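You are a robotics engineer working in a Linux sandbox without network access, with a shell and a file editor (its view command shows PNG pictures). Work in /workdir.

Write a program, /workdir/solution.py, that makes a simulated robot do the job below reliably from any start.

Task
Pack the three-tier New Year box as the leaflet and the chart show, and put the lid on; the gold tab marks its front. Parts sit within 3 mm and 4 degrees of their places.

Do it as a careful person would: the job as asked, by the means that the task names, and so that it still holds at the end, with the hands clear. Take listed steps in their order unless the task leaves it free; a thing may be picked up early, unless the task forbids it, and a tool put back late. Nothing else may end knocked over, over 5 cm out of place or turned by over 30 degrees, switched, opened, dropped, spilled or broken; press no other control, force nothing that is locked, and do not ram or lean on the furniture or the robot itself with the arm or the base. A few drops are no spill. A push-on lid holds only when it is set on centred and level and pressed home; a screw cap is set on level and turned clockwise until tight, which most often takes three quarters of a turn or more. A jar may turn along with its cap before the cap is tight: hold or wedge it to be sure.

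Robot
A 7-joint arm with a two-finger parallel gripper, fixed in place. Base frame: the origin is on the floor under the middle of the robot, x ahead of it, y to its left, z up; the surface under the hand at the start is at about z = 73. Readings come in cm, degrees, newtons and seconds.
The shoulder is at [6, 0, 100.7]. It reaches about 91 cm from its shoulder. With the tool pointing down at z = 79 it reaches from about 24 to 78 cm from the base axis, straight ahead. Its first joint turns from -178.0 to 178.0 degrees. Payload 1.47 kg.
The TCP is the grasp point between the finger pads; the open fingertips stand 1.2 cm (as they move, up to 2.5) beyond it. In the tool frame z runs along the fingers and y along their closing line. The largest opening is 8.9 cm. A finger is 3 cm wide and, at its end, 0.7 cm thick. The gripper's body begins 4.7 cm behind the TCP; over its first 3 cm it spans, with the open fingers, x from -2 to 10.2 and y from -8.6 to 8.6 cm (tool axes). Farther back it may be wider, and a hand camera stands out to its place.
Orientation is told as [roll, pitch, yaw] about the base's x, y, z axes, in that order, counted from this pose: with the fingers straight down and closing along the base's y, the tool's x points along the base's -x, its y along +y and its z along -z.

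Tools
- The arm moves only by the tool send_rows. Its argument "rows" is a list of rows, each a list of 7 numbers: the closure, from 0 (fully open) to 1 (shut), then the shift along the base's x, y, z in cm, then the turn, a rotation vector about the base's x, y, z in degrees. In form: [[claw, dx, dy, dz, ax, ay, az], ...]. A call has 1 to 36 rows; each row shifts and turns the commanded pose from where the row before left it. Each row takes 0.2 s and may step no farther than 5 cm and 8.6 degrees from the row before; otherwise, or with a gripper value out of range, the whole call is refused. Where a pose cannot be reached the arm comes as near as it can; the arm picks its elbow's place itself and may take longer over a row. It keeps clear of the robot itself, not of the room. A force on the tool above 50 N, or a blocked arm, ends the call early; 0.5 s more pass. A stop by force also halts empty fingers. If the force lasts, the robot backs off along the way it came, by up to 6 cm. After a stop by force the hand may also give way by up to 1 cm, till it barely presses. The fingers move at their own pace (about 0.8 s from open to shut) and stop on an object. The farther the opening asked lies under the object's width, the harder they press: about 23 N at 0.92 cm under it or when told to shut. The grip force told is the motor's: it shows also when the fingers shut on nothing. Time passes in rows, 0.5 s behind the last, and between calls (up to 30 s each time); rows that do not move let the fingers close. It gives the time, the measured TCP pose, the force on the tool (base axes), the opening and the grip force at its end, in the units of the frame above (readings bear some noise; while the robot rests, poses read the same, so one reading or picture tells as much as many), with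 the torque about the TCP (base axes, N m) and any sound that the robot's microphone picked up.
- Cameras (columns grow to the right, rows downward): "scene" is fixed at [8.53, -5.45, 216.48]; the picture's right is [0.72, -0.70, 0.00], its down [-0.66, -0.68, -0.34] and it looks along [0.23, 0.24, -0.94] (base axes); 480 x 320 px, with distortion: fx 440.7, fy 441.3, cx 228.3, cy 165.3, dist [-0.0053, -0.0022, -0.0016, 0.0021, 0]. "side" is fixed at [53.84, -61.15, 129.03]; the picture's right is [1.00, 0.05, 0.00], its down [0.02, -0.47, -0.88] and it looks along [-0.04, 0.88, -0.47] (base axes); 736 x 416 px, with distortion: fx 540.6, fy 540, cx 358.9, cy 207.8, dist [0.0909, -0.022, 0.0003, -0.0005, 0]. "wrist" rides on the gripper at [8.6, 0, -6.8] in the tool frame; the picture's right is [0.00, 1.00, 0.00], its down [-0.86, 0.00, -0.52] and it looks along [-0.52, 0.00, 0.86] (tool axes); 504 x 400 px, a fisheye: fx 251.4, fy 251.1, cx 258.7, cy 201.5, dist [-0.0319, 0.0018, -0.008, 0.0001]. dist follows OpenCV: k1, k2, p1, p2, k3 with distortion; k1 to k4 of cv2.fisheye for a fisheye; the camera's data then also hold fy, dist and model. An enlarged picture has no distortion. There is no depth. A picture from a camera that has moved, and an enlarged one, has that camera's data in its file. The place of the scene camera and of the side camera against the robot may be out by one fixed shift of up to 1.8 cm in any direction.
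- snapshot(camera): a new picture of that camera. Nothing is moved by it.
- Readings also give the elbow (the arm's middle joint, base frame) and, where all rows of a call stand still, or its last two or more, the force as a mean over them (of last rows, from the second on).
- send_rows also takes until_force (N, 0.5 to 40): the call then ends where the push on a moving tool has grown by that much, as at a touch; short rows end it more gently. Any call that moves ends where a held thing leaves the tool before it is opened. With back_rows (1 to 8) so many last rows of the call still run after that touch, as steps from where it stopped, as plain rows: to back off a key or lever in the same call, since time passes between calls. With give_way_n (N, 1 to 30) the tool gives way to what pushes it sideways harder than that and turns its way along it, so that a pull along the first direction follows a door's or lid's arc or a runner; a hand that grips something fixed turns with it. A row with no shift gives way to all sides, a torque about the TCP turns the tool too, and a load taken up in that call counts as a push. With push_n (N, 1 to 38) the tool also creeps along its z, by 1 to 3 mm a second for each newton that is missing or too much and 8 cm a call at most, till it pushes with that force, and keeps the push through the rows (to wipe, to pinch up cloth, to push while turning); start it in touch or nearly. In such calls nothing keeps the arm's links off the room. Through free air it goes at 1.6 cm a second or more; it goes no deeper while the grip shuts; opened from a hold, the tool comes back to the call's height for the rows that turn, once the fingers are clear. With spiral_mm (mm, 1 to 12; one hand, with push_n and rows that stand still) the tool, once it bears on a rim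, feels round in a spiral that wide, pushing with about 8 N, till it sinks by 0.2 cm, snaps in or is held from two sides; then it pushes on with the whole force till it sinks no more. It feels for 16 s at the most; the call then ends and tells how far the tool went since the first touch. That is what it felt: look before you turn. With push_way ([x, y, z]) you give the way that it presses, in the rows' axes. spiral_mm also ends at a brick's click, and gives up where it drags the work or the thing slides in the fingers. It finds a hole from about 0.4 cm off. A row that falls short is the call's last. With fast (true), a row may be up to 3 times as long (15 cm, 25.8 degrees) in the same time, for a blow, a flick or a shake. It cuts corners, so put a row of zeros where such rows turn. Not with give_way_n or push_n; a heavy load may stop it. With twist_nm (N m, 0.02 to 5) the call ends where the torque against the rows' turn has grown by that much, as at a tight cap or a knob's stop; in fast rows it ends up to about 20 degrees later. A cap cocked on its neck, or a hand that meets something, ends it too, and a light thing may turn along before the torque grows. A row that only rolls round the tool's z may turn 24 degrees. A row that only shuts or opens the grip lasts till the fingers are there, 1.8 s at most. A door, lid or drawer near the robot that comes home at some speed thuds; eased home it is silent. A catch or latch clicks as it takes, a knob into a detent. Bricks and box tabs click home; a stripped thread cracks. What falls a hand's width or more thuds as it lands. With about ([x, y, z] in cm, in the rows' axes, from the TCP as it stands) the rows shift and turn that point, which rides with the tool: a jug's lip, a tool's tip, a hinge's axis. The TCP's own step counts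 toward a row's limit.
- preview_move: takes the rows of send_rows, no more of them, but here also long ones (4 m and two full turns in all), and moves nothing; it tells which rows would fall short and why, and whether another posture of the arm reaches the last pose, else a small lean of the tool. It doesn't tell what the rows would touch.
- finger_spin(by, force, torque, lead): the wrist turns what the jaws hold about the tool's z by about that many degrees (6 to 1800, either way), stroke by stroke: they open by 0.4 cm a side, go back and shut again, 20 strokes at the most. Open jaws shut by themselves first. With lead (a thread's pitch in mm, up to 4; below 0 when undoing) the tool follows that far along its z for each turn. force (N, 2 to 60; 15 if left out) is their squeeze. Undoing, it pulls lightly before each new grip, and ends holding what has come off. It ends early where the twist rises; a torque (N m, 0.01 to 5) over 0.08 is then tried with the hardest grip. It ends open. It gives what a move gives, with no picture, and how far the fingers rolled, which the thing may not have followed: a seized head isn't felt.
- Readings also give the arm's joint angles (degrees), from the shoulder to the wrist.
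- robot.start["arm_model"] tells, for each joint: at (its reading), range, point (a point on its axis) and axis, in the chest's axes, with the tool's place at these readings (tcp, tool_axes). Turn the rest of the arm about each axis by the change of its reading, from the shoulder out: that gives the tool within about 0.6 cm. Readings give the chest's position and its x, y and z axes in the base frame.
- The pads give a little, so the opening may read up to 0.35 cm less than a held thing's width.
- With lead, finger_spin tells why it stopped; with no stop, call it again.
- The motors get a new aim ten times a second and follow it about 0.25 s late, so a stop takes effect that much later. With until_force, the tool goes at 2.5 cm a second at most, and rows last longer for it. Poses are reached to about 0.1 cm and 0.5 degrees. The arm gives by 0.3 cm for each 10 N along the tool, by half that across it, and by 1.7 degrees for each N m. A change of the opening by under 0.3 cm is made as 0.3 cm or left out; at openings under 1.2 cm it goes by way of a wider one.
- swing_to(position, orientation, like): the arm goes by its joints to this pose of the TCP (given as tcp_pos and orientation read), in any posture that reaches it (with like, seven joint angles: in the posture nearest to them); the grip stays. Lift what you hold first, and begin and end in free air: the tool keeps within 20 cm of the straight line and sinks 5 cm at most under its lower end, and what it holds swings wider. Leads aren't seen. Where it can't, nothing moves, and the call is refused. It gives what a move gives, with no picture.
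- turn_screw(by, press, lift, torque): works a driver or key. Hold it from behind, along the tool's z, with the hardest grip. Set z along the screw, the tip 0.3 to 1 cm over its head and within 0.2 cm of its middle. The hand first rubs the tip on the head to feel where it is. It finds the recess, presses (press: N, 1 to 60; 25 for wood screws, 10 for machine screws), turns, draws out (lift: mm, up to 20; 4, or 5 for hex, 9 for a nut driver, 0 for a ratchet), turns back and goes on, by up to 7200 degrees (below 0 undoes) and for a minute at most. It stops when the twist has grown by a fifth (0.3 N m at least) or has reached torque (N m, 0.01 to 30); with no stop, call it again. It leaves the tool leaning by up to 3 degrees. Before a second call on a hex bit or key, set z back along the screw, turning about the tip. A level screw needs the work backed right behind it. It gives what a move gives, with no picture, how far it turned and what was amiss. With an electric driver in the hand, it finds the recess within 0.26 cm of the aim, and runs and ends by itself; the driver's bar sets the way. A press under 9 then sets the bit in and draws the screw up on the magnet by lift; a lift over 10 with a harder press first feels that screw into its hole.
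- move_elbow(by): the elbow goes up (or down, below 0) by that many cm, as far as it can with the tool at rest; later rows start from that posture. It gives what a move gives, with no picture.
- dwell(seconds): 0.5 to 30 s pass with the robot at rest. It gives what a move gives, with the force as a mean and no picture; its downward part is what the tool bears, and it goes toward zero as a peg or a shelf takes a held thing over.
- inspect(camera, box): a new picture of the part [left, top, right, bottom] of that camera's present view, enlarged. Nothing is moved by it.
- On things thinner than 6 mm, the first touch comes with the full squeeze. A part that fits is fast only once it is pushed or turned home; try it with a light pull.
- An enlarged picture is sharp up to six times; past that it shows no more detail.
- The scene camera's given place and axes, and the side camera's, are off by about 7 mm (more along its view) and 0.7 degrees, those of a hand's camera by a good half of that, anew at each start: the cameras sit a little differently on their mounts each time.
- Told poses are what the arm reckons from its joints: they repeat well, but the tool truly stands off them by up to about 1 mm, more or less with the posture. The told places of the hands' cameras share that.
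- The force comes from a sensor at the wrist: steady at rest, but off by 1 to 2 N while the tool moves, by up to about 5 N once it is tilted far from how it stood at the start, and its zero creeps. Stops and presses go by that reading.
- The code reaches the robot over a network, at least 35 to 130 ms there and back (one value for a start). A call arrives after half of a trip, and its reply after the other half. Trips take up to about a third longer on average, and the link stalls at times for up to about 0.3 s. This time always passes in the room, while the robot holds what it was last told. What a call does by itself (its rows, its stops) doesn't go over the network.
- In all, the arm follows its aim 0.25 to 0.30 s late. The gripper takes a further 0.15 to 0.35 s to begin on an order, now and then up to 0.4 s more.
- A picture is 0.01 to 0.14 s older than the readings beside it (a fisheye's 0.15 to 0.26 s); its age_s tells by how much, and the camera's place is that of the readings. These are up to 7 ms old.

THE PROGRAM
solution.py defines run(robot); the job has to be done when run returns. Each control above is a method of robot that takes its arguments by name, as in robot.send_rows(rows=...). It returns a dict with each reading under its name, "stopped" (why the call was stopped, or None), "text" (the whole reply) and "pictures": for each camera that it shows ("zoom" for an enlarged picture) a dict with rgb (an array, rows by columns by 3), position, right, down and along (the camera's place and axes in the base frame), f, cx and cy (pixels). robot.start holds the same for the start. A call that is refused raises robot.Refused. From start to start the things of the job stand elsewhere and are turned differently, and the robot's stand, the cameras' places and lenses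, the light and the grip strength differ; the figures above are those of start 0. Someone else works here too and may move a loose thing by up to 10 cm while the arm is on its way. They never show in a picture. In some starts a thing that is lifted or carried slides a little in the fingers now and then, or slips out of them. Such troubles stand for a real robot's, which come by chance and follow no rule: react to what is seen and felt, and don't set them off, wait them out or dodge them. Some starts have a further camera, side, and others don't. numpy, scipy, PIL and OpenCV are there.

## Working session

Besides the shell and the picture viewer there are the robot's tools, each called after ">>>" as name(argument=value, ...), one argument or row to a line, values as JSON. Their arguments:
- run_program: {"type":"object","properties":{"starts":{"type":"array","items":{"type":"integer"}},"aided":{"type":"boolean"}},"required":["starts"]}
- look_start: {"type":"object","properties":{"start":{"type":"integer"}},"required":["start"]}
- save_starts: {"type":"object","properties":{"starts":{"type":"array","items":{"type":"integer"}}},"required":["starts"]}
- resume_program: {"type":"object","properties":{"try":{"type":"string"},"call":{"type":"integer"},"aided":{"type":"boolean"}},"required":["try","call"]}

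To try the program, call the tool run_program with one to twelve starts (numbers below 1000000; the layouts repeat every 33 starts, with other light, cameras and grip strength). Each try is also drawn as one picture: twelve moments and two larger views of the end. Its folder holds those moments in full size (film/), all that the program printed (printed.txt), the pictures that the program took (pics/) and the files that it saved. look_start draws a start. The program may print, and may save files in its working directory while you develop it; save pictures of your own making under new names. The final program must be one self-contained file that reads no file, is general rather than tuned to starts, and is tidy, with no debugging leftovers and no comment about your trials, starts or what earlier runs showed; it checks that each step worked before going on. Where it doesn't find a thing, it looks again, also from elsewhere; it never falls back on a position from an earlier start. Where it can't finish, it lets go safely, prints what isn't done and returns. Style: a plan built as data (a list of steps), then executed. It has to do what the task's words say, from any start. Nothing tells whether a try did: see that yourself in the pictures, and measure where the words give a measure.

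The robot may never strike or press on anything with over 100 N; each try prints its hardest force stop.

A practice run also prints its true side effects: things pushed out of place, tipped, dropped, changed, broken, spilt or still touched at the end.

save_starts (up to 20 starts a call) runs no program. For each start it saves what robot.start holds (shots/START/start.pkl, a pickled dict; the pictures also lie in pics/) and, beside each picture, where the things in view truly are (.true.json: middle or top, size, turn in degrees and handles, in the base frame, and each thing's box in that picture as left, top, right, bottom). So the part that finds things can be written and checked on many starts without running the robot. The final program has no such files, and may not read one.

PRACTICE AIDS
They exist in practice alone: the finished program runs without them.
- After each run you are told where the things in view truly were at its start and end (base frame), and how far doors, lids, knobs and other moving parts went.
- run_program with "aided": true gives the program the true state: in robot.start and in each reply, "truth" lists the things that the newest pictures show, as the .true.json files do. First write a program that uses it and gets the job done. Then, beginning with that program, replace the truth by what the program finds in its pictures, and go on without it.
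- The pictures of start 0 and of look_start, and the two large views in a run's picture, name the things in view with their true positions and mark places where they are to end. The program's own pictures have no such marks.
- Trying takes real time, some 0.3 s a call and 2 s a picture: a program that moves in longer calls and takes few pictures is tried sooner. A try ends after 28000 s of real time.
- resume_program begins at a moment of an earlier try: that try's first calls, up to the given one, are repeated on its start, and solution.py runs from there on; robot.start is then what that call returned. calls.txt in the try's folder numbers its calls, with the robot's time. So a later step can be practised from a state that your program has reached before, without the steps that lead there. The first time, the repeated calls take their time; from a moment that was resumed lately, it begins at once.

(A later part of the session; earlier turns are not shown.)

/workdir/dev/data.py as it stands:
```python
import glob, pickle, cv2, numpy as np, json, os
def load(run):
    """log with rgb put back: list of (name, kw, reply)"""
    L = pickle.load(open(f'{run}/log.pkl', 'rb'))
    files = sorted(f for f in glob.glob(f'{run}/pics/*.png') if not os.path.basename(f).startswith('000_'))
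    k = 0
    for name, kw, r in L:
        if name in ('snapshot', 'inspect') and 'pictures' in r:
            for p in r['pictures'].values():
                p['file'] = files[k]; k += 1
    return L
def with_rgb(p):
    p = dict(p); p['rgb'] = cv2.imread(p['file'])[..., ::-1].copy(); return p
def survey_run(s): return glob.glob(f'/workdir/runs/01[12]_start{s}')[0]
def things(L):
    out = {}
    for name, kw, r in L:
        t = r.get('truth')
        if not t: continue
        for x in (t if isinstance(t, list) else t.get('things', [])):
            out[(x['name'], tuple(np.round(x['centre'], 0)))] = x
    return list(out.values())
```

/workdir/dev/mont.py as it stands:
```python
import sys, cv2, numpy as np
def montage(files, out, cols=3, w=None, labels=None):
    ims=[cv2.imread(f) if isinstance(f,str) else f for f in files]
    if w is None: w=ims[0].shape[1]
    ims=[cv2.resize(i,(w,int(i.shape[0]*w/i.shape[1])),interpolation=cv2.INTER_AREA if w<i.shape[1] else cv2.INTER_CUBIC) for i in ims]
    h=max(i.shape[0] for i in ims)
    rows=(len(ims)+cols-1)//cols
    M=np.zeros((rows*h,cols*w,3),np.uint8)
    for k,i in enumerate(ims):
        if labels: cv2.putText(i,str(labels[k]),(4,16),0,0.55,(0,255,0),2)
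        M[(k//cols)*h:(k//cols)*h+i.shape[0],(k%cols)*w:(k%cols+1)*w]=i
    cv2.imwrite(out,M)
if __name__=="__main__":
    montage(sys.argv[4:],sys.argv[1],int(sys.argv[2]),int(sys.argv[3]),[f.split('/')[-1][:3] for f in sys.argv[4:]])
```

```bash
cd /workdir && cat src/80_packer.py src/90_plan.py; cat dev/build.sh dev/debug.py dev/harness.py dev/ed.py
```

```text
# ---------------------------------------------------------------- packing

FULL_HEIGHT = BottomTier.level + 2 * Tier.seat


class Packer:
    """Carries out the steps of the plan."""

    def __init__(self, robot):
        self.scene = Scene()
        self.hand = Hand(robot, self.scene)
        self.finder = Finder(self.hand)

    def find_parts(self):
        self.hand.square_up()
        self.finder.find_box()
        rack = Rack("rack")
        parts = [Tier("middle tier"), Tier("top tier"), Lid("lid"), rack, Tray("prawn tray")] + [Cup(food) for food in Cup.foods]
        self.scene.parts.update({part.name: part for part in parts})
        self.finder.find(parts)
        self.scene.parts.update({part.name: part for part in rack.dividers()})
        self.scene.spread = [part.hull() for part in parts]
        self.scene.place_papers(yaw_of(rack.pose) + 90)

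    def clear_round_box(self):
        """Brings out what would be out of the hand's reach beside the grown box."""
        for part in self.scene.others(None):
            if part.rough_grips and part not in self.scene.packed and not self.handy(part, part.pose):
                self.keep_trying(part, self.make_handy)

    def pack(self, name, x=0.0, y=0.0, yaw=0.0):
        part = self.scene.parts[name]
        places = [frame((x, y, part.seat), yaw=yaw + extra) for extra in range(0, 360, max(part.period, 90))]
        self.keep_trying(part, self.put_in, places)
        self.scene.packed.append(part)

    def keep_trying(self, part, action, *details):
        for attempt in range(8):
            try:
                return action(part, *details)
            except Trouble as trouble:
                print(f"{part.name}: {trouble}")
                self.recover(part, trouble)
        raise Trouble(f"too many goes at the {part.name}")

    def recover(self, part, trouble):
        """Frees the hand after a trouble, and finds the part again if it is lost."""
        self.free_hand()
        if isinstance(trouble, NotThere):
            self.finder.find([part], self.source[:3, 3] if isinstance(trouble, Dropped) else part.position)

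    def free_hand(self):
        hand = self.hand
        if hand.held:
            self.set_down(self.source)
        else:
            hand.let_go(hand.arm.gap + 0.6, self.scene.height() + 1.0)

    def handy(self, part, pose):
        """Whether a part at a pose stands level and can be gripped for packing, even once the box has grown."""
        return tilt_of(pose) < 6 and bool(self.scene.ways_to_grip(part, part.grips, self.scene.obstacles(part, FULL_HEIGHT), pose))

    def examine(self, part):
        """Measures a small part's height and lean from two sides."""
        obstacles = self.scene.obstacles(part)
        ways = self.scene.ways_to_grip(part, part.grips, obstacles) or self.scene.ways_to_grip(part, part.rough_grips, obstacles)
        if not ways:
            raise NotThere(f"there is no room to grip the {part.name}")
        hands = [stance @ grip.hand for cost, grip, stance in ways if cost < ways[0][0] + 2.5]
        other = max(hands, key=lambda hand: min(angle_between(hand, hands[0]), 100.0))
        self.hand.arm.set_opening(ways[0][1].opening)
        views = [self.hand.look(within_reach(shifted(hand, UP * up)), part.hull(1.5)) for hand, up in ((other, 11), (hands[0], 7))]
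        pose, support = part.measure(views)
        if support < part.sure:
            raise NotThere(f"the {part.name} is not where it was")
        part.pose = pose if tilt_of(pose) > 4 else frame(pose[:3, 3], yaw=yaw_of(pose))

    def take(self, part, grip, stance):
        part.pose = self.source = stance
        self.hand.take(part, grip)

    def set_down(self, pose):
        """Stands the held part at a place on the table or on the board."""
        hand, part = self.hand, self.hand.held
        goal = hand.holding(pose)
        hand.travel(within_reach(shifted(goal, UP * 4.5)))
        if not hand.settle(goal, 0.7 if isinstance(part, Divider) else 2.2):
            hand.lower(goal, 0.2, 3.0)
        hand.let_go(part.width + 1.2, part.hull()[:, 2].max() + 1.0)

    def make_handy(self, part):
        """Brings a part that is far off, aslant or hemmed in to a spare place."""
        self.examine(part)
        if self.handy(part, part.pose):
            return
        obstacles = self.scene.obstacles(part)
        ways = self.scene.ways_to_grip(part, part.rough_grips, obstacles)
        if not ways:
            raise Trouble(f"there is no room to grip the {part.name}")
        _, grip, stance = ways[0]
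        options = [(30 * busy + cost, pose) for busy, place in self.finder.spare_places(part) if self.handy(part, place)
                   for cost, _, pose in self.scene.ways_to_grip(part, [grip], obstacles, place)[:1]]
        if not options:
            raise Trouble(f"there is no spare place for the {part.name}")
        self.take(part, grip, stance)
        self.set_down(min(options, key=lambda option: option[0])[1])

    def put_in(self, part, places):
        """Takes a part to its place in the top tier; places holds the poses there that are as good as each other."""
        scene, tier = self.scene, self.scene.top_tier
        if part.rough_grips:
            self.examine(part)
            if tilt_of(part.pose) > 6 or not scene.ways_to_grip(part, part.grips, scene.obstacles(part)):
                self.make_handy(part)
                self.examine(part)
        options = []
        for cost, grip, stance in scene.ways_to_grip(part, part.grips, scene.obstacles(part))[:12]:
            hands = [(tier.pose @ place @ part.slant @ grip.hand, place) for place in places]
            options += [(cost + scene.cost(hand, part.parting, np.zeros((0, 3))), grip, stance, place) for hand, place in hands]
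        cost, grip, stance, place = min(options, key=lambda option: option[0], default=(math.inf,) * 4)
        if cost == math.inf:
            raise Trouble(f"there is no way to grip the {part.name}")
        self.take(part, grip, stance)
        self.insert(part, place)
        self.verify(part, place)

    def goal(self, place):
        """The hand pose in which the held part is at its place."""
        return self.hand.holding(self.scene.top_tier.pose @ place @ self.hand.held.slant)

    def hovering(self, place):
        goal = self.goal(place)
        return shifted(goal, UP * (self.scene.top_tier.position[2] + 1.2 - self.hand.body(goal)[:, 2].min()))

    def see_box(self, view):
        """Measures the top tier anew. Tells whether it is about where it was."""
        tier = self.scene.top_tier
        level = BottomTier.level + Tier.seat * (sum(isinstance(part, Tier) for part in self.scene.packed) - 1)
        pose, support = fit(tier, [view], frame((*tier.position[:2], level), yaw=yaw_of(tier.pose)), (0.4, 0.4, 0, 0, 0, 2))
        if support > 0.5:
            self.scene.move_box(pose)
        return support > 0.5

    def aim(self, part, place):
        """Hovers over the box and measures it and the held part in one picture. Tells whether the box was there."""
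        view = self.hand.look(backed(self.hovering(place), part.aside))
        if part.play:
            self.hand.see_held(view)
        return self.see_box(view.without(part.hull(0.15)))

    def seek_box(self):
        """Finds the box again after it has been shifted, looking past what the hand holds."""
        tier, hand, views = self.scene.top_tier, self.hand, []
        for roll in (-70, 70, 0):
            heading = azimuth(tier.position) - roll
            view = hand.look(within_reach(hand_at(tier.position + UP * 16, heading)))
            views.append(view.without(hand.held.hull(0.3)) if hand.held else view)
        guess = tier.matched(views, tier.pose, 12, range(-42, 43, 3))[1]
        pose, support = fit(tier, views, guess, (0.6, 0.6, 0, 0, 0, 4))
        if support < 0.5:
            raise Trouble("the box is not where it was")
        self.scene.move_box(pose)

    def insert(self, part, place):
        hand = self.hand
        for attempt in range(4):
            if not self.aim(part, place):
                self.seek_box()
                continue
            hand.slide(self.hovering(place), 1.0)
            if hand.settle(self.goal(place), part.leeway, 3 + 3 * attempt):
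                break
            hand.slide(raised(hand.pose, self.hovering(place)[2, 3]), 0.5)
        else:
            raise Trouble(f"the {part.name} does not go in")
        if part.press:
            hand.lower(shifted(hand.pose, -UP * 0.8), 0.1, part.press)
        hand.let_go(part.parting, max(self.scene.top_tier.position[2], part.hull()[:, 2].max()) + 1.0)

    def verify(self, part, place):
        """Checks by eye that a part sits at its place."""
        hand, tier = self.hand, self.scene.top_tier
        part.pose = tier.pose @ place
        heading = heading_and_lean(hand.pose)[0]
        height = max(tier.position[2], part.position[2]) + 9
        view = hand.look(within_reach(hand_at((*(part.position - 3 * toward(heading))[:2], height), heading)))
        if not part.aside:
            self.see_box(view)
            part.pose = tier.pose @ place
            view = hand.camera.close(part.hull(1.2))
        pose, support = part.refine(view)
        off = np.linalg.inv(tier.pose @ place) @ pose
        print(f"{part.name}: off {np.round(off[:3, 3], 2)} turn {np.round(turn_of(off[:3, :3]), 1)} support {support:.2f}")
        part.pose = turned(pose, -yaw_of(place)) if isinstance(part, Tier) else pose
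        if support < part.sure or (np.abs(off[:3, 3]) > part.tolerance).any():
            print("   FLAW")
# ---------------------------------------------------------------- the plan

# Places are in the box as seen from the gold tab: x to the right, y to the back.
LEFT, RIGHT, FRONT, BACK = -3.73, 3.73, -3.73, 3.73
DIAGONAL = 45

PLAN = [
    ("find the parts", Packer.find_parts, ()),
    ("bottom tier: divider from left to right", Packer.pack, ("first lower divider", 0, 0, 0)),
    ("bottom tier: divider from front to back", Packer.pack, ("first crossing divider", 0, 0, 90)),
    ("bottom tier: taro", Packer.pack, ("taro", LEFT, BACK, DIAGONAL)),
    ("bottom tier: carrot", Packer.pack, ("carrot", RIGHT, BACK, DIAGONAL)),
    ("bottom tier: lotus root", Packer.pack, ("lotus root", LEFT, FRONT, DIAGONAL)),
    ("bottom tier: kelp roll", Packer.pack, ("kelp roll", RIGHT, FRONT, DIAGONAL)),
    ("make room round the box", Packer.clear_round_box, ()),
    ("middle tier on", Packer.pack, ("middle tier",)),
    ("middle tier: divider from left to right", Packer.pack, ("second lower divider", 0, 0, 0)),
    ("middle tier: divider from front to back", Packer.pack, ("second crossing divider", 0, 0, 90)),
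    ("middle tier: black beans", Packer.pack, ("black bean", LEFT, BACK, DIAGONAL)),
    ("middle tier: chestnuts", Packer.pack, ("chestnut", RIGHT, BACK, DIAGONAL)),
    ("middle tier: green beans", Packer.pack, ("green bean", LEFT, FRONT, DIAGONAL)),
    ("middle tier: salmon roe", Packer.pack, ("salmon roe", RIGHT, FRONT, DIAGONAL)),
    ("top tier on", Packer.pack, ("top tier",)),
    ("top tier: divider from left to right", Packer.pack, ("third lower divider", 0, 0, 0)),
    ("top tier: short divider in the front half", Packer.pack, ("short divider", 0, -3.2, 90)),
    ("top tier: prawns", Packer.pack, ("prawn tray", 0, BACK, 0)),
    ("top tier: fish cake", Packer.pack, ("fish cake", LEFT, FRONT, DIAGONAL)),
    ("top tier: egg roll", Packer.pack, ("egg roll", RIGHT, FRONT, DIAGONAL)),
    ("lid on", Packer.pack, ("lid",)),
]


def run(robot):
    packer = Packer(robot)
    for index, (title, action, details) in enumerate(PLAN):
        try:
            action(packer, *details)
        except Trouble as trouble:
            print(f"Stopped: {trouble}. Not done: " + "; ".join(title for title, _, _ in PLAN[index:]))
            break
        print("done:", title)
    packer.free_hand()
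#!/bin/bash
# usage: build.sh [extra files]; always appends the harness
cd /workdir; (for f in src/*.py "$@"; do cat $f; echo; echo; done; cat dev/harness.py) > solution.py; python3 -m py_compile solution.py
# ---- development prints
np.set_printoptions(precision=2, suppress=True, linewidth=200)
_fit0 = fit
_DBG = []
def _call(): return len(_REC.log) - 1 if _REC else -1
def _wrap(cls, name):
    f = cls.__dict__[name]
    def g(self, *a, **k):
        old = self.pose.copy(); pose, sup = r = f(self, *a, **k); d = np.linalg.inv(old) @ pose
        print(f"   [{_call()}] {name} {type(self).__name__} {self.name}: at {pose[:3,3]} yaw {yaw_of(pose):.1f} tilt {tilt_of(pose):.1f} d {d[:3,3]} sup {sup:.2f}")
        _REC.log[-1][2].setdefault("dbg", []).append((name, type(self).__name__, self.name, old, pose, sup))
        return r
    setattr(cls, name, g)
for _c in (Part, Rack, Cup, Tray):
    for _n in ("measure", "refine"):
        if _n in _c.__dict__: _wrap(_c, _n)
def fit(part, views, guess, freedom, *a):
    pose, sup = _fit0(part, views, guess, freedom, *a)
    import sys as _s; who = _s._getframe(1).f_code.co_name
    if who in ("see_held", "see_box"):
        d = np.linalg.inv(guess) @ pose
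        print(f"   [{_call()}] {who} {part.name}: at {pose[:3,3]} yaw {yaw_of(pose):.2f} d {d[:3,3]} {turn_of(d[:3,:3])} sup {sup:.2f}")
        _REC.log[-1][2].setdefault("dbg", []).append((who, type(part).__name__, part.name, guess, pose, sup))
    return pose, sup
_cal0 = calibrate
def calibrate(camera, part, views):
    s = _cal0(camera, part, views); print(f"   [{_call()}] calibrate {s:.2f} {camera.error} {part.position} {yaw_of(part.pose):.1f}")
    _REC.log[-1][2]["camera_error"] = camera.error.copy(); return s
_lower0 = Hand.lower
def _lower(self, goal, pace, force):
    r = _lower0(self, goal, pace, force); d = np.linalg.inv(goal) @ self.pose
    print(f"   [{_call()}] lower f{force}: {r:.2f} over; side {d[:2,3]} {turn_of(d[:3,:3])} F {_REC.log[-1][2]['contact_force']} roll {polar(goal)[3]:.0f} {'STOP' if self.arm.stopped else ''}")
    return r
Hand.lower = _lower
_unl0 = Cup.unlikeness
def _unl(self, view):
    u = _unl0(self, view); print("      ", [(k, round(v, 2)) for k, v in sorted(u.items(), key=lambda e: e[1])[:2]]); return u
Cup.unlikeness = _unl


# ======================= development harness =======================
import pickle as _pickle, time as _time, traceback as _tb
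class _Rec:
    def __init__(s, robot):
        s._r = robot; s.Refused = robot.Refused; s.start = robot.start; s.log = []; s._add("start", {}, robot.start)
    def _add(s, name, kw, r):
        r = dict(r); r["pictures"] = {k: {a: b for a, b in v.items() if a != "rgb"} for k, v in (r.get("pictures") or {}).items()}
        s.log.append((name, kw, r))
    def __getattr__(s, name):
        f = getattr(s._r, name)
        def call(**kw):
            try: r = f(**kw)
            except s.Refused as e:
                s.log.append((name, kw, {"refused": str(e)})); print(f"   [{len(s.log)-1}] {name} REFUSED {e}"); raise
            s._add(name, kw, r)
            if r.get("stopped") and "as was asked" not in r["stopped"]: print(f"   [{len(s.log)-1}] {name} stopped: {r['stopped']} at {r.get('tcp_pos')} F {r.get('contact_force')} M {r.get('moment')}")
            for k in r:
                if 'sound' in k or 'heard' in k: print(f"   [{len(s.log)-1}] {k}: {r[k]}")
            return r
        return call
_run = run
_REC = None
def run(robot):
    global _REC
    _REC = rec = _Rec(robot); t = _time.time()
    try: _run(rec)
    except BaseException:
        _tb.print_exc(); raise
    finally:
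        _pickle.dump(rec.log, open("log.pkl", "wb")); print("real time %.0f s, cpu %.0f s, %d calls" % (_time.time() - t, _time.process_time(), len(rec.log)))
        print("\n" * 2500)
def sub(f, a, b):
    f='/workdir/src/'+f
    s=open(f).read(); assert s.count(a)>=1, (f,a); open(f,'w').write(s.replace(a,b,1))
```

```bash
cd /workdir && ls; ls runs | tail -30; grep -l "slipped" runs/*/printed.txt; grep -H "slipped" runs/*/printed.txt; cat dev/trace.py dev/taps.py dev/show.py dev/off.py
```

```text
__pycache__
dev
pics
runs
shots
solution.py
src
src_old
src_old2
src_old3
start0
view
012_start21
012_start22
013_start1
013_start4
014_start0
014_start10
014_start13
014_start14
014_start17
014_start2
014_start20
014_start22
014_start4
014_start5
014_start7
014_start8
015_start1
015_start9
016_start0
016_start10
016_start13
016_start14
016_start17
016_start2
016_start20
016_start22
016_start4
016_start5
016_start7
016_start8
runs/016_start14/printed.txt
runs/016_start4/printed.txt
runs/016_start14/printed.txt:kelp roll: the kelp roll slipped out of the fingers
runs/016_start14/printed.txt:short divider: the short divider slipped out of the fingers
runs/016_start4/printed.txt:second crossing divider: the second crossing divider slipped out of the fingers
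import sys; from data import *
run=glob.glob(f'/workdir/runs/{sys.argv[1]}')[0]; L=load(run); key=sys.argv[4] if len(sys.argv)>4 else None
for k in range(int(sys.argv[2]),min(len(L),int(sys.argv[3])+1)):
    n,kw,r=L[k]; t=[(x['centre'],x['yaw'],x['tilt']) for x in r.get('truth') or [] if key and key in x['name']]
    if 'tcp_pos' in r: print(k,n,len(kw.get('rows',[])),'t',r['time'],r['tcp_pos'],r['orientation'],'gap',r['finger_gap'],'F',r['contact_force'],'M',r['moment'],'g',r['grasp_force'],(r['stopped'] or '')[8:48],t or '')
    else: print(k,n,t)
import sys,re,glob
for run in sorted(glob.glob(f'/workdir/runs/{sys.argv[1]}*')):
    print('==',run.split('/')[-1])
    cur=[];out=[]
    for l in open(run+'/printed.txt'):
        m=re.search(r'\[(\d+)\] lower f([\d.]+): (\S+) over',l)
        if m and m[2]=='3.0': cur.append(m[3])
        m=re.search(r'see_held .*? d \[(.*?)\] \[(.*?)\]',l)
        if m: cur.append('|'+','.join(m[1].split())+'|')
        m=re.match(r'(.*?): (off .*|the .*|there .*)',l)
        if m:
            n=sum(not c.startswith('|') for c in cur)
            if (len(sys.argv)>2 and sys.argv[2] in m[1]) or (len(sys.argv)==2 and n>1): print('  ',m[1][:24].ljust(24),' '.join(cur)[:150],'->',m[2][:60])
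            cur=[]
import sys; from data import *; from mont import montage
run=glob.glob(f'/workdir/runs/{sys.argv[1]}*')[0]; L=load(run); cols=int(sys.argv[2]); w=int(sys.argv[3])
ks=[]
for a in sys.argv[4:]:
    if '-' in a: lo,hi=map(int,a.split('-')); ks+=list(range(lo,min(hi+1,len(L))))
    else: ks.append(int(a))
ks=[k for k in ks if L[k][0] in('snapshot','inspect')]
montage([list(L[k][2]['pictures'].values())[0]['file'] for k in ks],'/workdir/view/m.png',cols,w,ks)
"""offline helpers: exec the sources, build Views from logs"""
import sys, glob, types
sys.path.insert(0, '/workdir/dev')
from data import *
from mont import montage
for f in sorted(glob.glob('/workdir/src/*.py')): exec(compile(open(f).read(), f, 'exec'))
class FakeRobot:
    def __init__(s, run, L):
        s.start = dict(L[0][2]); s.start['pictures'] = {k: dict(v, rgb=cv2.imread(f'{run}/pics/000_{k}.png')[..., ::-1].copy()) for k, v in s.start['pictures'].items()}
def views_of(run, which=None):
    L = load(run); rb = FakeRobot(run, L); arm = Arm(rb); cam = Camera(rb, arm); out = []
    for k, (name, kw, r) in enumerate(L):
        if 'tcp_pos' in r and name != 'start': arm.read(r)
        if name in ('snapshot', 'inspect') and 'pictures' in r and (which is None or k in which):
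            v = View(with_rgb(list(r['pictures'].values())[0]), arm.pose, arm.gap, cam); v.call = k; out.append(v)
    return out, L
def bgr(a): return np.ascontiguousarray(np.clip(a, 0, 255).astype(np.uint8)[..., ::-1]) if a.ndim == 3 else cv2.cvtColor(np.clip(a, 0, 255).astype(np.uint8), cv2.COLOR_GRAY2BGR)
def tagged(s, batch='014'):
    """views of a collection run, with the camera calibrated"""
    run=f'/workdir/runs/{batch}_start{s}'; V,L=views_of(run); cam=V[0].camera
    for v in V: v.tag=L[v.call][2].get('tag'); v.truth=L[v.call][2].get('truth') or []
    C=[v for v in V if v.tag=='calib']; C=C[1:] if s==10 else C
    t=[x for x in C[-1].truth if 'footed' in x['name']][0]
    bot=Tier('b',frame(np.r_[t['centre'][:2],80]-toward(t['yaw']-90)*0.4,yaw=t['yaw']))
    f=f'{run}/calib.pkl'
    if os.path.exists(f): cam.error,bot.pose=pickle.load(open(f,'rb'))
    else: calibrate(cam,bot,C); pickle.dump((cam.error,bot.pose),open(f,'wb'))
    return V,L,bot
S12=[0,2,4,5,7,8,10,13,14,17,20,22]
```

```bash
cd /workdir && grep -v "lower f\|refine\|see_" runs/016_start14/printed.txt | grep -v '^$' | cut -c1-220 | sed -n 20,200p; echo; grep -n -A25 "slipped" runs/016_start4/printed.txt | cut -c1-220 | head -60; grep -l -i "left the\|leaves the\|slip" runs/*/calls.txt runs/*/printed.txt
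```

```text
       [('carrot', 0.21), ('salmon roe', 0.58)]
   [75] measure Cup : at [ 66.06 -45.02  75.5 ] yaw 0.0 tilt 1.5 d [-0.07 -0.17 -0.6 ] sup 0.73
       [('kelp roll', 0.19), ('black bean', 0.58)]
   [77] measure Cup : at [ 50.34 -28.85  76.54] yaw 0.3 tilt 6.7 d [-0.04  0.    0.44] sup 0.84
       [('taro', 0.16), ('lotus root', 0.52)]
   [79] measure Cup : at [74.48 26.11 76.21] yaw -2.3 tilt 24.5 d [ 0.1  -0.04  0.11] sup 0.31
   [81] measure Cup : at [ 28.39 -15.99  75.34] yaw 0.0 tilt 0.8 d [-0.49  0.12 -0.76] sup 0.86
       [('chestnut', 0.39), ('green bean', 0.62)]
done: find the parts
first lower divider: off [-0.   -0.07  0.13] turn [0. 0. 0.] support 1.00
done: bottom tier: divider from left to right
first crossing divider: off [ 0.17 -0.05  0.34] turn [0.  0.  0.2] support 0.99
done: bottom tier: divider from front to back
   [115] measure Cup taro: at [ 50.31 -28.8   76.75] yaw 0.0 tilt 1.7 d [-0.04  0.06  0.2 ] sup 0.70
taro: off [-0.09  0.01 -0.  ] turn [ 0.  0. -0.] support 0.84
done: bottom tier: taro
   [133] measure Cup carrot: at [ 68.14 -18.29  75.74] yaw 0.0 tilt 1.5 d [-0.03 -0.01  0.3 ] sup 0.65
carrot: off [-0.   -0.06  0.  ] turn [0. 0. 0.] support 0.83
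done: bottom tier: carrot
   [151] measure Cup lotus root: at [ 35.48 -21.06  76.72] yaw -0.0 tilt 1.0 d [0.04 0.01 0.45] sup 0.67
lotus root: off [-0.09 -0.05 -0.05] turn [ 0.  0. -0.] support 0.75
done: bottom tier: lotus root
   [171] measure Cup kelp roll: at [ 66.07 -44.96  75.7 ] yaw -0.0 tilt 0.8 d [0.01 0.06 0.2 ] sup 0.49
kelp roll: the kelp roll is not where it was
   [177] measure Cup : at [ 66.05 -45.02  75.45] yaw 0.0 tilt 1.4 d [-0.01 -0.27 -0.65] sup 0.64
       [('kelp roll', 0.27), ('black bean', 0.52)]
   [181] measure Cup kelp roll: at [ 66.01 -45.01  75.73] yaw 0.0 tilt 1.5 d [-0.04  0.01  0.28] sup 0.52
   [185] measure Cup kelp roll: at [ 65.95 -44.94  75.7 ] yaw 0.0 tilt 2.8 d [-0.06  0.07 -0.03] sup 0.53
   [198] measure Cup kelp roll: at [ 44.6  -36.12  76.74] yaw -0.0 tilt 1.3 d [ 0.12 -0.03  0.11] sup 0.60
   [204] send_rows stopped: stopped in row 6: the held thing left the tool; the commanded pose is now the measured one at [45.76, -26.14, 85.82] F [-0.1, -0.3, 0.4] M [0.05, -0.01, 0.0]
kelp roll: the kelp roll slipped out of the fingers
   [210] measure Cup : at [ 44.81 -32.4   76.66] yaw 0.3 tilt 7.7 d [-0.29  0.07  0.56] sup 0.74
       [('kelp roll', 0.13), ('black bean', 0.59)]
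   [214] measure Cup kelp roll: at [ 44.83 -32.45  76.74] yaw -0.0 tilt 2.2 d [ 0.02 -0.05  0.08] sup 0.61
kelp roll: off [0.05 0.   0.  ] turn [ 0.  0. -0.] support 0.78
done: bottom tier: kelp roll
   [232] measure Cup egg roll: at [ 60.18 -55.88  75.73] yaw -0.0 tilt 0.6 d [-0.06  0.04  0.28] sup 0.69
done: make room round the box
middle tier: off [-0.02  0.08 -0.03] turn [-0.  -0.4 -0.1] support 1.00
done: middle tier on
second lower divider: off [ 0.18 -0.07  0.32] turn [-0.   0.  -0.1] support 1.00
done: middle tier: divider from left to right
second crossing divider: off [0.19 0.01 0.35] turn [0.  0.  0.1] support 1.00
done: middle tier: divider from front to back
   [289] measure Cup black bean: at [33.14 -5.13 75.73] yaw 0.0 tilt 1.6 d [ 0.04 -0.    0.25] sup 0.78
black bean: off [-0.04  0.    0.02] turn [0. 0. 0.] support 0.84
done: middle tier: black beans
   [307] measure Cup chestnut: at [ 28.55 -15.92  75.61] yaw -0.0 tilt 0.1 d [0.16 0.07 0.27] sup 0.44
chestnut: the chestnut is not where it was
   [313] measure Cup : at [ 37.1  -11.92  75.36] yaw 0.0 tilt 0.7 d [ 0.02  0.06 -0.74] sup 0.86
       [('chestnut', 0.4), ('green bean', 0.6)]
   [317] measure Cup chestnut: at [ 37.09 -11.92  75.74] yaw 0.0 tilt 1.6 d [-0.01 -0.    0.38] sup 0.78
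chestnut: off [ 0.03 -0.02 -0.01] turn [0. 0. 0.] support 0.85
done: middle tier: chestnuts
   [335] measure Cup green bean: at [ 52.91 -40.84  76.74] yaw -0.0 tilt 2.3 d [ 0.05 -0.01  0.26] sup 0.73
green bean: off [ 0.02 -0.04 -0.03] turn [ 0.  0. -0.] support 0.83
done: middle tier: green beans
   [353] measure Cup salmon roe: at [ 67.66 -31.11  75.75] yaw 0.0 tilt 1.7 d [-0.05  0.01  0.28] sup 0.87
salmon roe: off [ 0.15 -0.01 -0.01] turn [0. 0. 0.] support 0.89
done: middle tier: salmon roe
top tier: off [0.04 0.03 0.02] turn [ 0.  -0.2 -0.2] support 1.00
done: top tier on
third lower divider: off [ 0.16 -0.07  0.38] turn [0.  0.  0.1] support 1.00
done: top tier: divider from left to right
   [403] send_rows stopped: stopped in row 21: the held thing left the tool; the commanded pose is now the measured one at [47.22, 8.5, 97.51] F [-0.1, 0.4, 0.4] M [-0.07, -0.03, -0.01]
   [403] heard: thud
short divider: the short divider slipped out of the fingers
Stopped: not found: short divider. Not done: top tier: short divider in the front half; top tier: prawns; top tier: fish cake; top tier: egg roll; lid on
real time 833 s, cpu 41 s, 488 calls

190:second crossing divider: the second crossing divider slipped out of the fingers
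191-Stopped: not found: second crossing divider. Not done: middle tier: divider from front to back; middle tier: black beans; middle tier: chestnuts; middle tier: green beans; middle tier: salmon roe; top tier on; top ti
192-real time 801 s, cpu 40 s, 501 calls
193-
194-
195-
196-
197-
198-
199-
200-
201-
202-
203-
204-
205-
206-
207-
208-
209-
210-
211-
212-
213-
214-
215-
runs/013_start4/printed.txt
runs/014_start4/printed.txt
runs/016_start14/printed.txt
runs/016_start4/printed.txt
```

View /workdir/start0/pics/000_side.png

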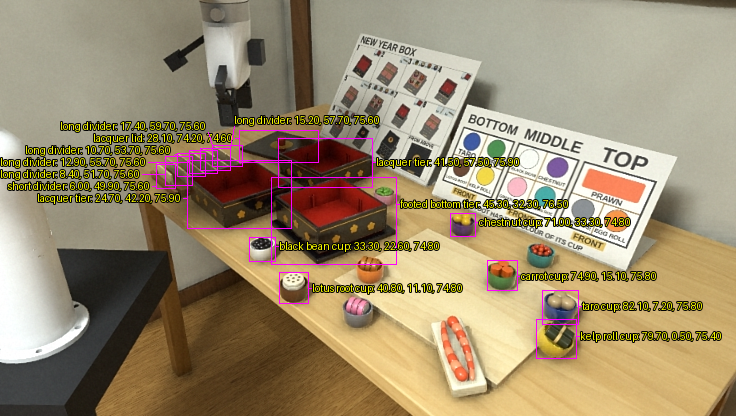

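```bash
cd /workdir/dev && python3 - <<'E'
from data import *
for run,key in (('016_start4','second crossing'),('016_start14','short')):
    L=load('/workdir/runs/'+run)
    for k,(n,kw,r) in enumerate(L):
        if r.get('stopped') and 'left the tool' in r['stopped']:
            print(run,k,r['tcp_pos'],r['finger_gap'],r['grasp_force'],len(kw['rows']),r['stopped'][:30],'prev',L[k-1][2]['tcp_pos'])
            print([ (j,L[j][0],L[j][2].get('tcp_pos')) for j in range(k+1,k+7)])
E
ls /workdir/runs/016_start4 /workdir/runs/016_start4/film; cat data.py mont.py
```

```text
016_start4 406 [53.18, 5.47, 90.91] 0.0 17.2 21 stopped in row 21: the held th prev [37.86, 40.94, 84.07]
[(407, 'send_rows', [53.18, 5.49, 90.93]), (408, 'send_rows', [53.17, 5.47, 93.49]), (409, 'send_rows', [36.0, 40.73, 107.96]), (410, 'snapshot', None), (411, 'send_rows', [54.52, -35.33, 107.99]), (412, 'snapshot', None)]
016_start14 204 [45.76, -26.14, 85.82] 3.92 0.0 15 stopped in row 6: the held thi prev [44.51, -36.01, 81.87]
[(205, 'send_rows', [45.79, -26.12, 85.82]), (206, 'send_rows', [45.74, -26.08, 89.46]), (207, 'send_rows', [42.41, -34.1, 108.03]), (208, 'snapshot', None), (209, 'send_rows', [42.74, -30.55, 107.93]), (210, 'inspect', None)]
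016_start14 403 [47.22, 8.5, 97.51] 0.0 17.6 27 stopped in row 21: the held th prev [29.21, 38.39, 83.08]
[(404, 'send_rows', [47.21, 8.46, 97.48]), (405, 'send_rows', [47.2, 8.45, 100.1]), (406, 'send_rows', [27.7, 34.69, 107.98]), (407, 'snapshot', None), (408, 'send_rows', [54.54, -35.26, 107.94]), (409, 'snapshot', None)]
/workdir/runs/016_start4:
calls.txt
film
film.png
log.pkl
pics
printed.txt
solution.py

/workdir/runs/016_start4/film:
00_0s.png
01_33s.png
02_69s.png
03_113s.png
04_145s.png
05_214s.png
06_272s.png
07_389s.png
08_482s.png
09_668s.png
10_782s.png
11_894s.png
import glob, pickle, cv2, numpy as np, json, os
def load(run):
    """log with rgb put back: list of (name, kw, reply)"""
    L = pickle.load(open(f'{run}/log.pkl', 'rb'))
    files = sorted(f for f in glob.glob(f'{run}/pics/*.png') if not os.path.basename(f).startswith('000_'))
    k = 0
    for name, kw, r in L:
        if name in ('snapshot', 'inspect') and 'pictures' in r:
            for p in r['pictures'].values():
                p['file'] = files[k]; k += 1
    return L
def with_rgb(p):
    p = dict(p); p['rgb'] = cv2.imread(p['file'])[..., ::-1].copy(); return p
def survey_run(s): return glob.glob(f'/workdir/runs/01[12]_start{s}')[0]
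def things(L):
    out = {}
    for name, kw, r in L:
        t = r.get('truth')
        if not t: continue
        for x in (t if isinstance(t, list) else t.get('things', [])):
            out[(x['name'], tuple(np.round(x['centre'], 0)))] = x
    return list(out.values())
import sys, cv2, numpy as np
def montage(files, out, cols=3, w=None, labels=None):
    ims=[cv2.imread(f) if isinstance(f,str) else f for f in files]
    if w is None: w=ims[0].shape[1]
    ims=[cv2.resize(i,(w,int(i.shape[0]*w/i.shape[1])),interpolation=cv2.INTER_AREA if w<i.shape[1] else cv2.INTER_CUBIC) for i in ims]
    h=max(i.shape[0] for i in ims)
    rows=(len(ims)+cols-1)//cols
    M=np.zeros((rows*h,cols*w,3),np.uint8)
    for k,i in enumerate(ims):
        if labels: cv2.putText(i,str(labels[k]),(4,16),0,0.55,(0,255,0),2)
        M[(k//cols)*h:(k//cols)*h+i.shape[0],(k%cols)*w:(k%cols+1)*w]=i
    cv2.imwrite(out,M)
if __name__=="__main__":
    montage(sys.argv[4:],sys.argv[1],int(sys.argv[2]),int(sys.argv[3]),[f.split('/')[-1][:3] for f in sys.argv[4:]])
```

```bash
cd /workdir/dev && python3 - <<'E'
from data import *
from mont import montage
fs=[];lab=[]
for run,pos in (('016_start4',(51,11)),('016_start14',(44,13))):
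    L=load('/workdir/runs/'+run)
    c=[]
    for k in range(404,440):
        n,kw,r=L[k]
        if n=='snapshot':
            p=r['pictures']['wrist']; c.append((np.hypot(p['position'][0]-pos[0],p['position'][1]-pos[1]),k,p['file']))
    for d,k,f in sorted(c)[:2]: fs.append(f); lab.append(f'{run[4:]} {k}')
montage(fs,'/workdir/view/m.png',2,600,lab)
E
```

```text
(no output)
```

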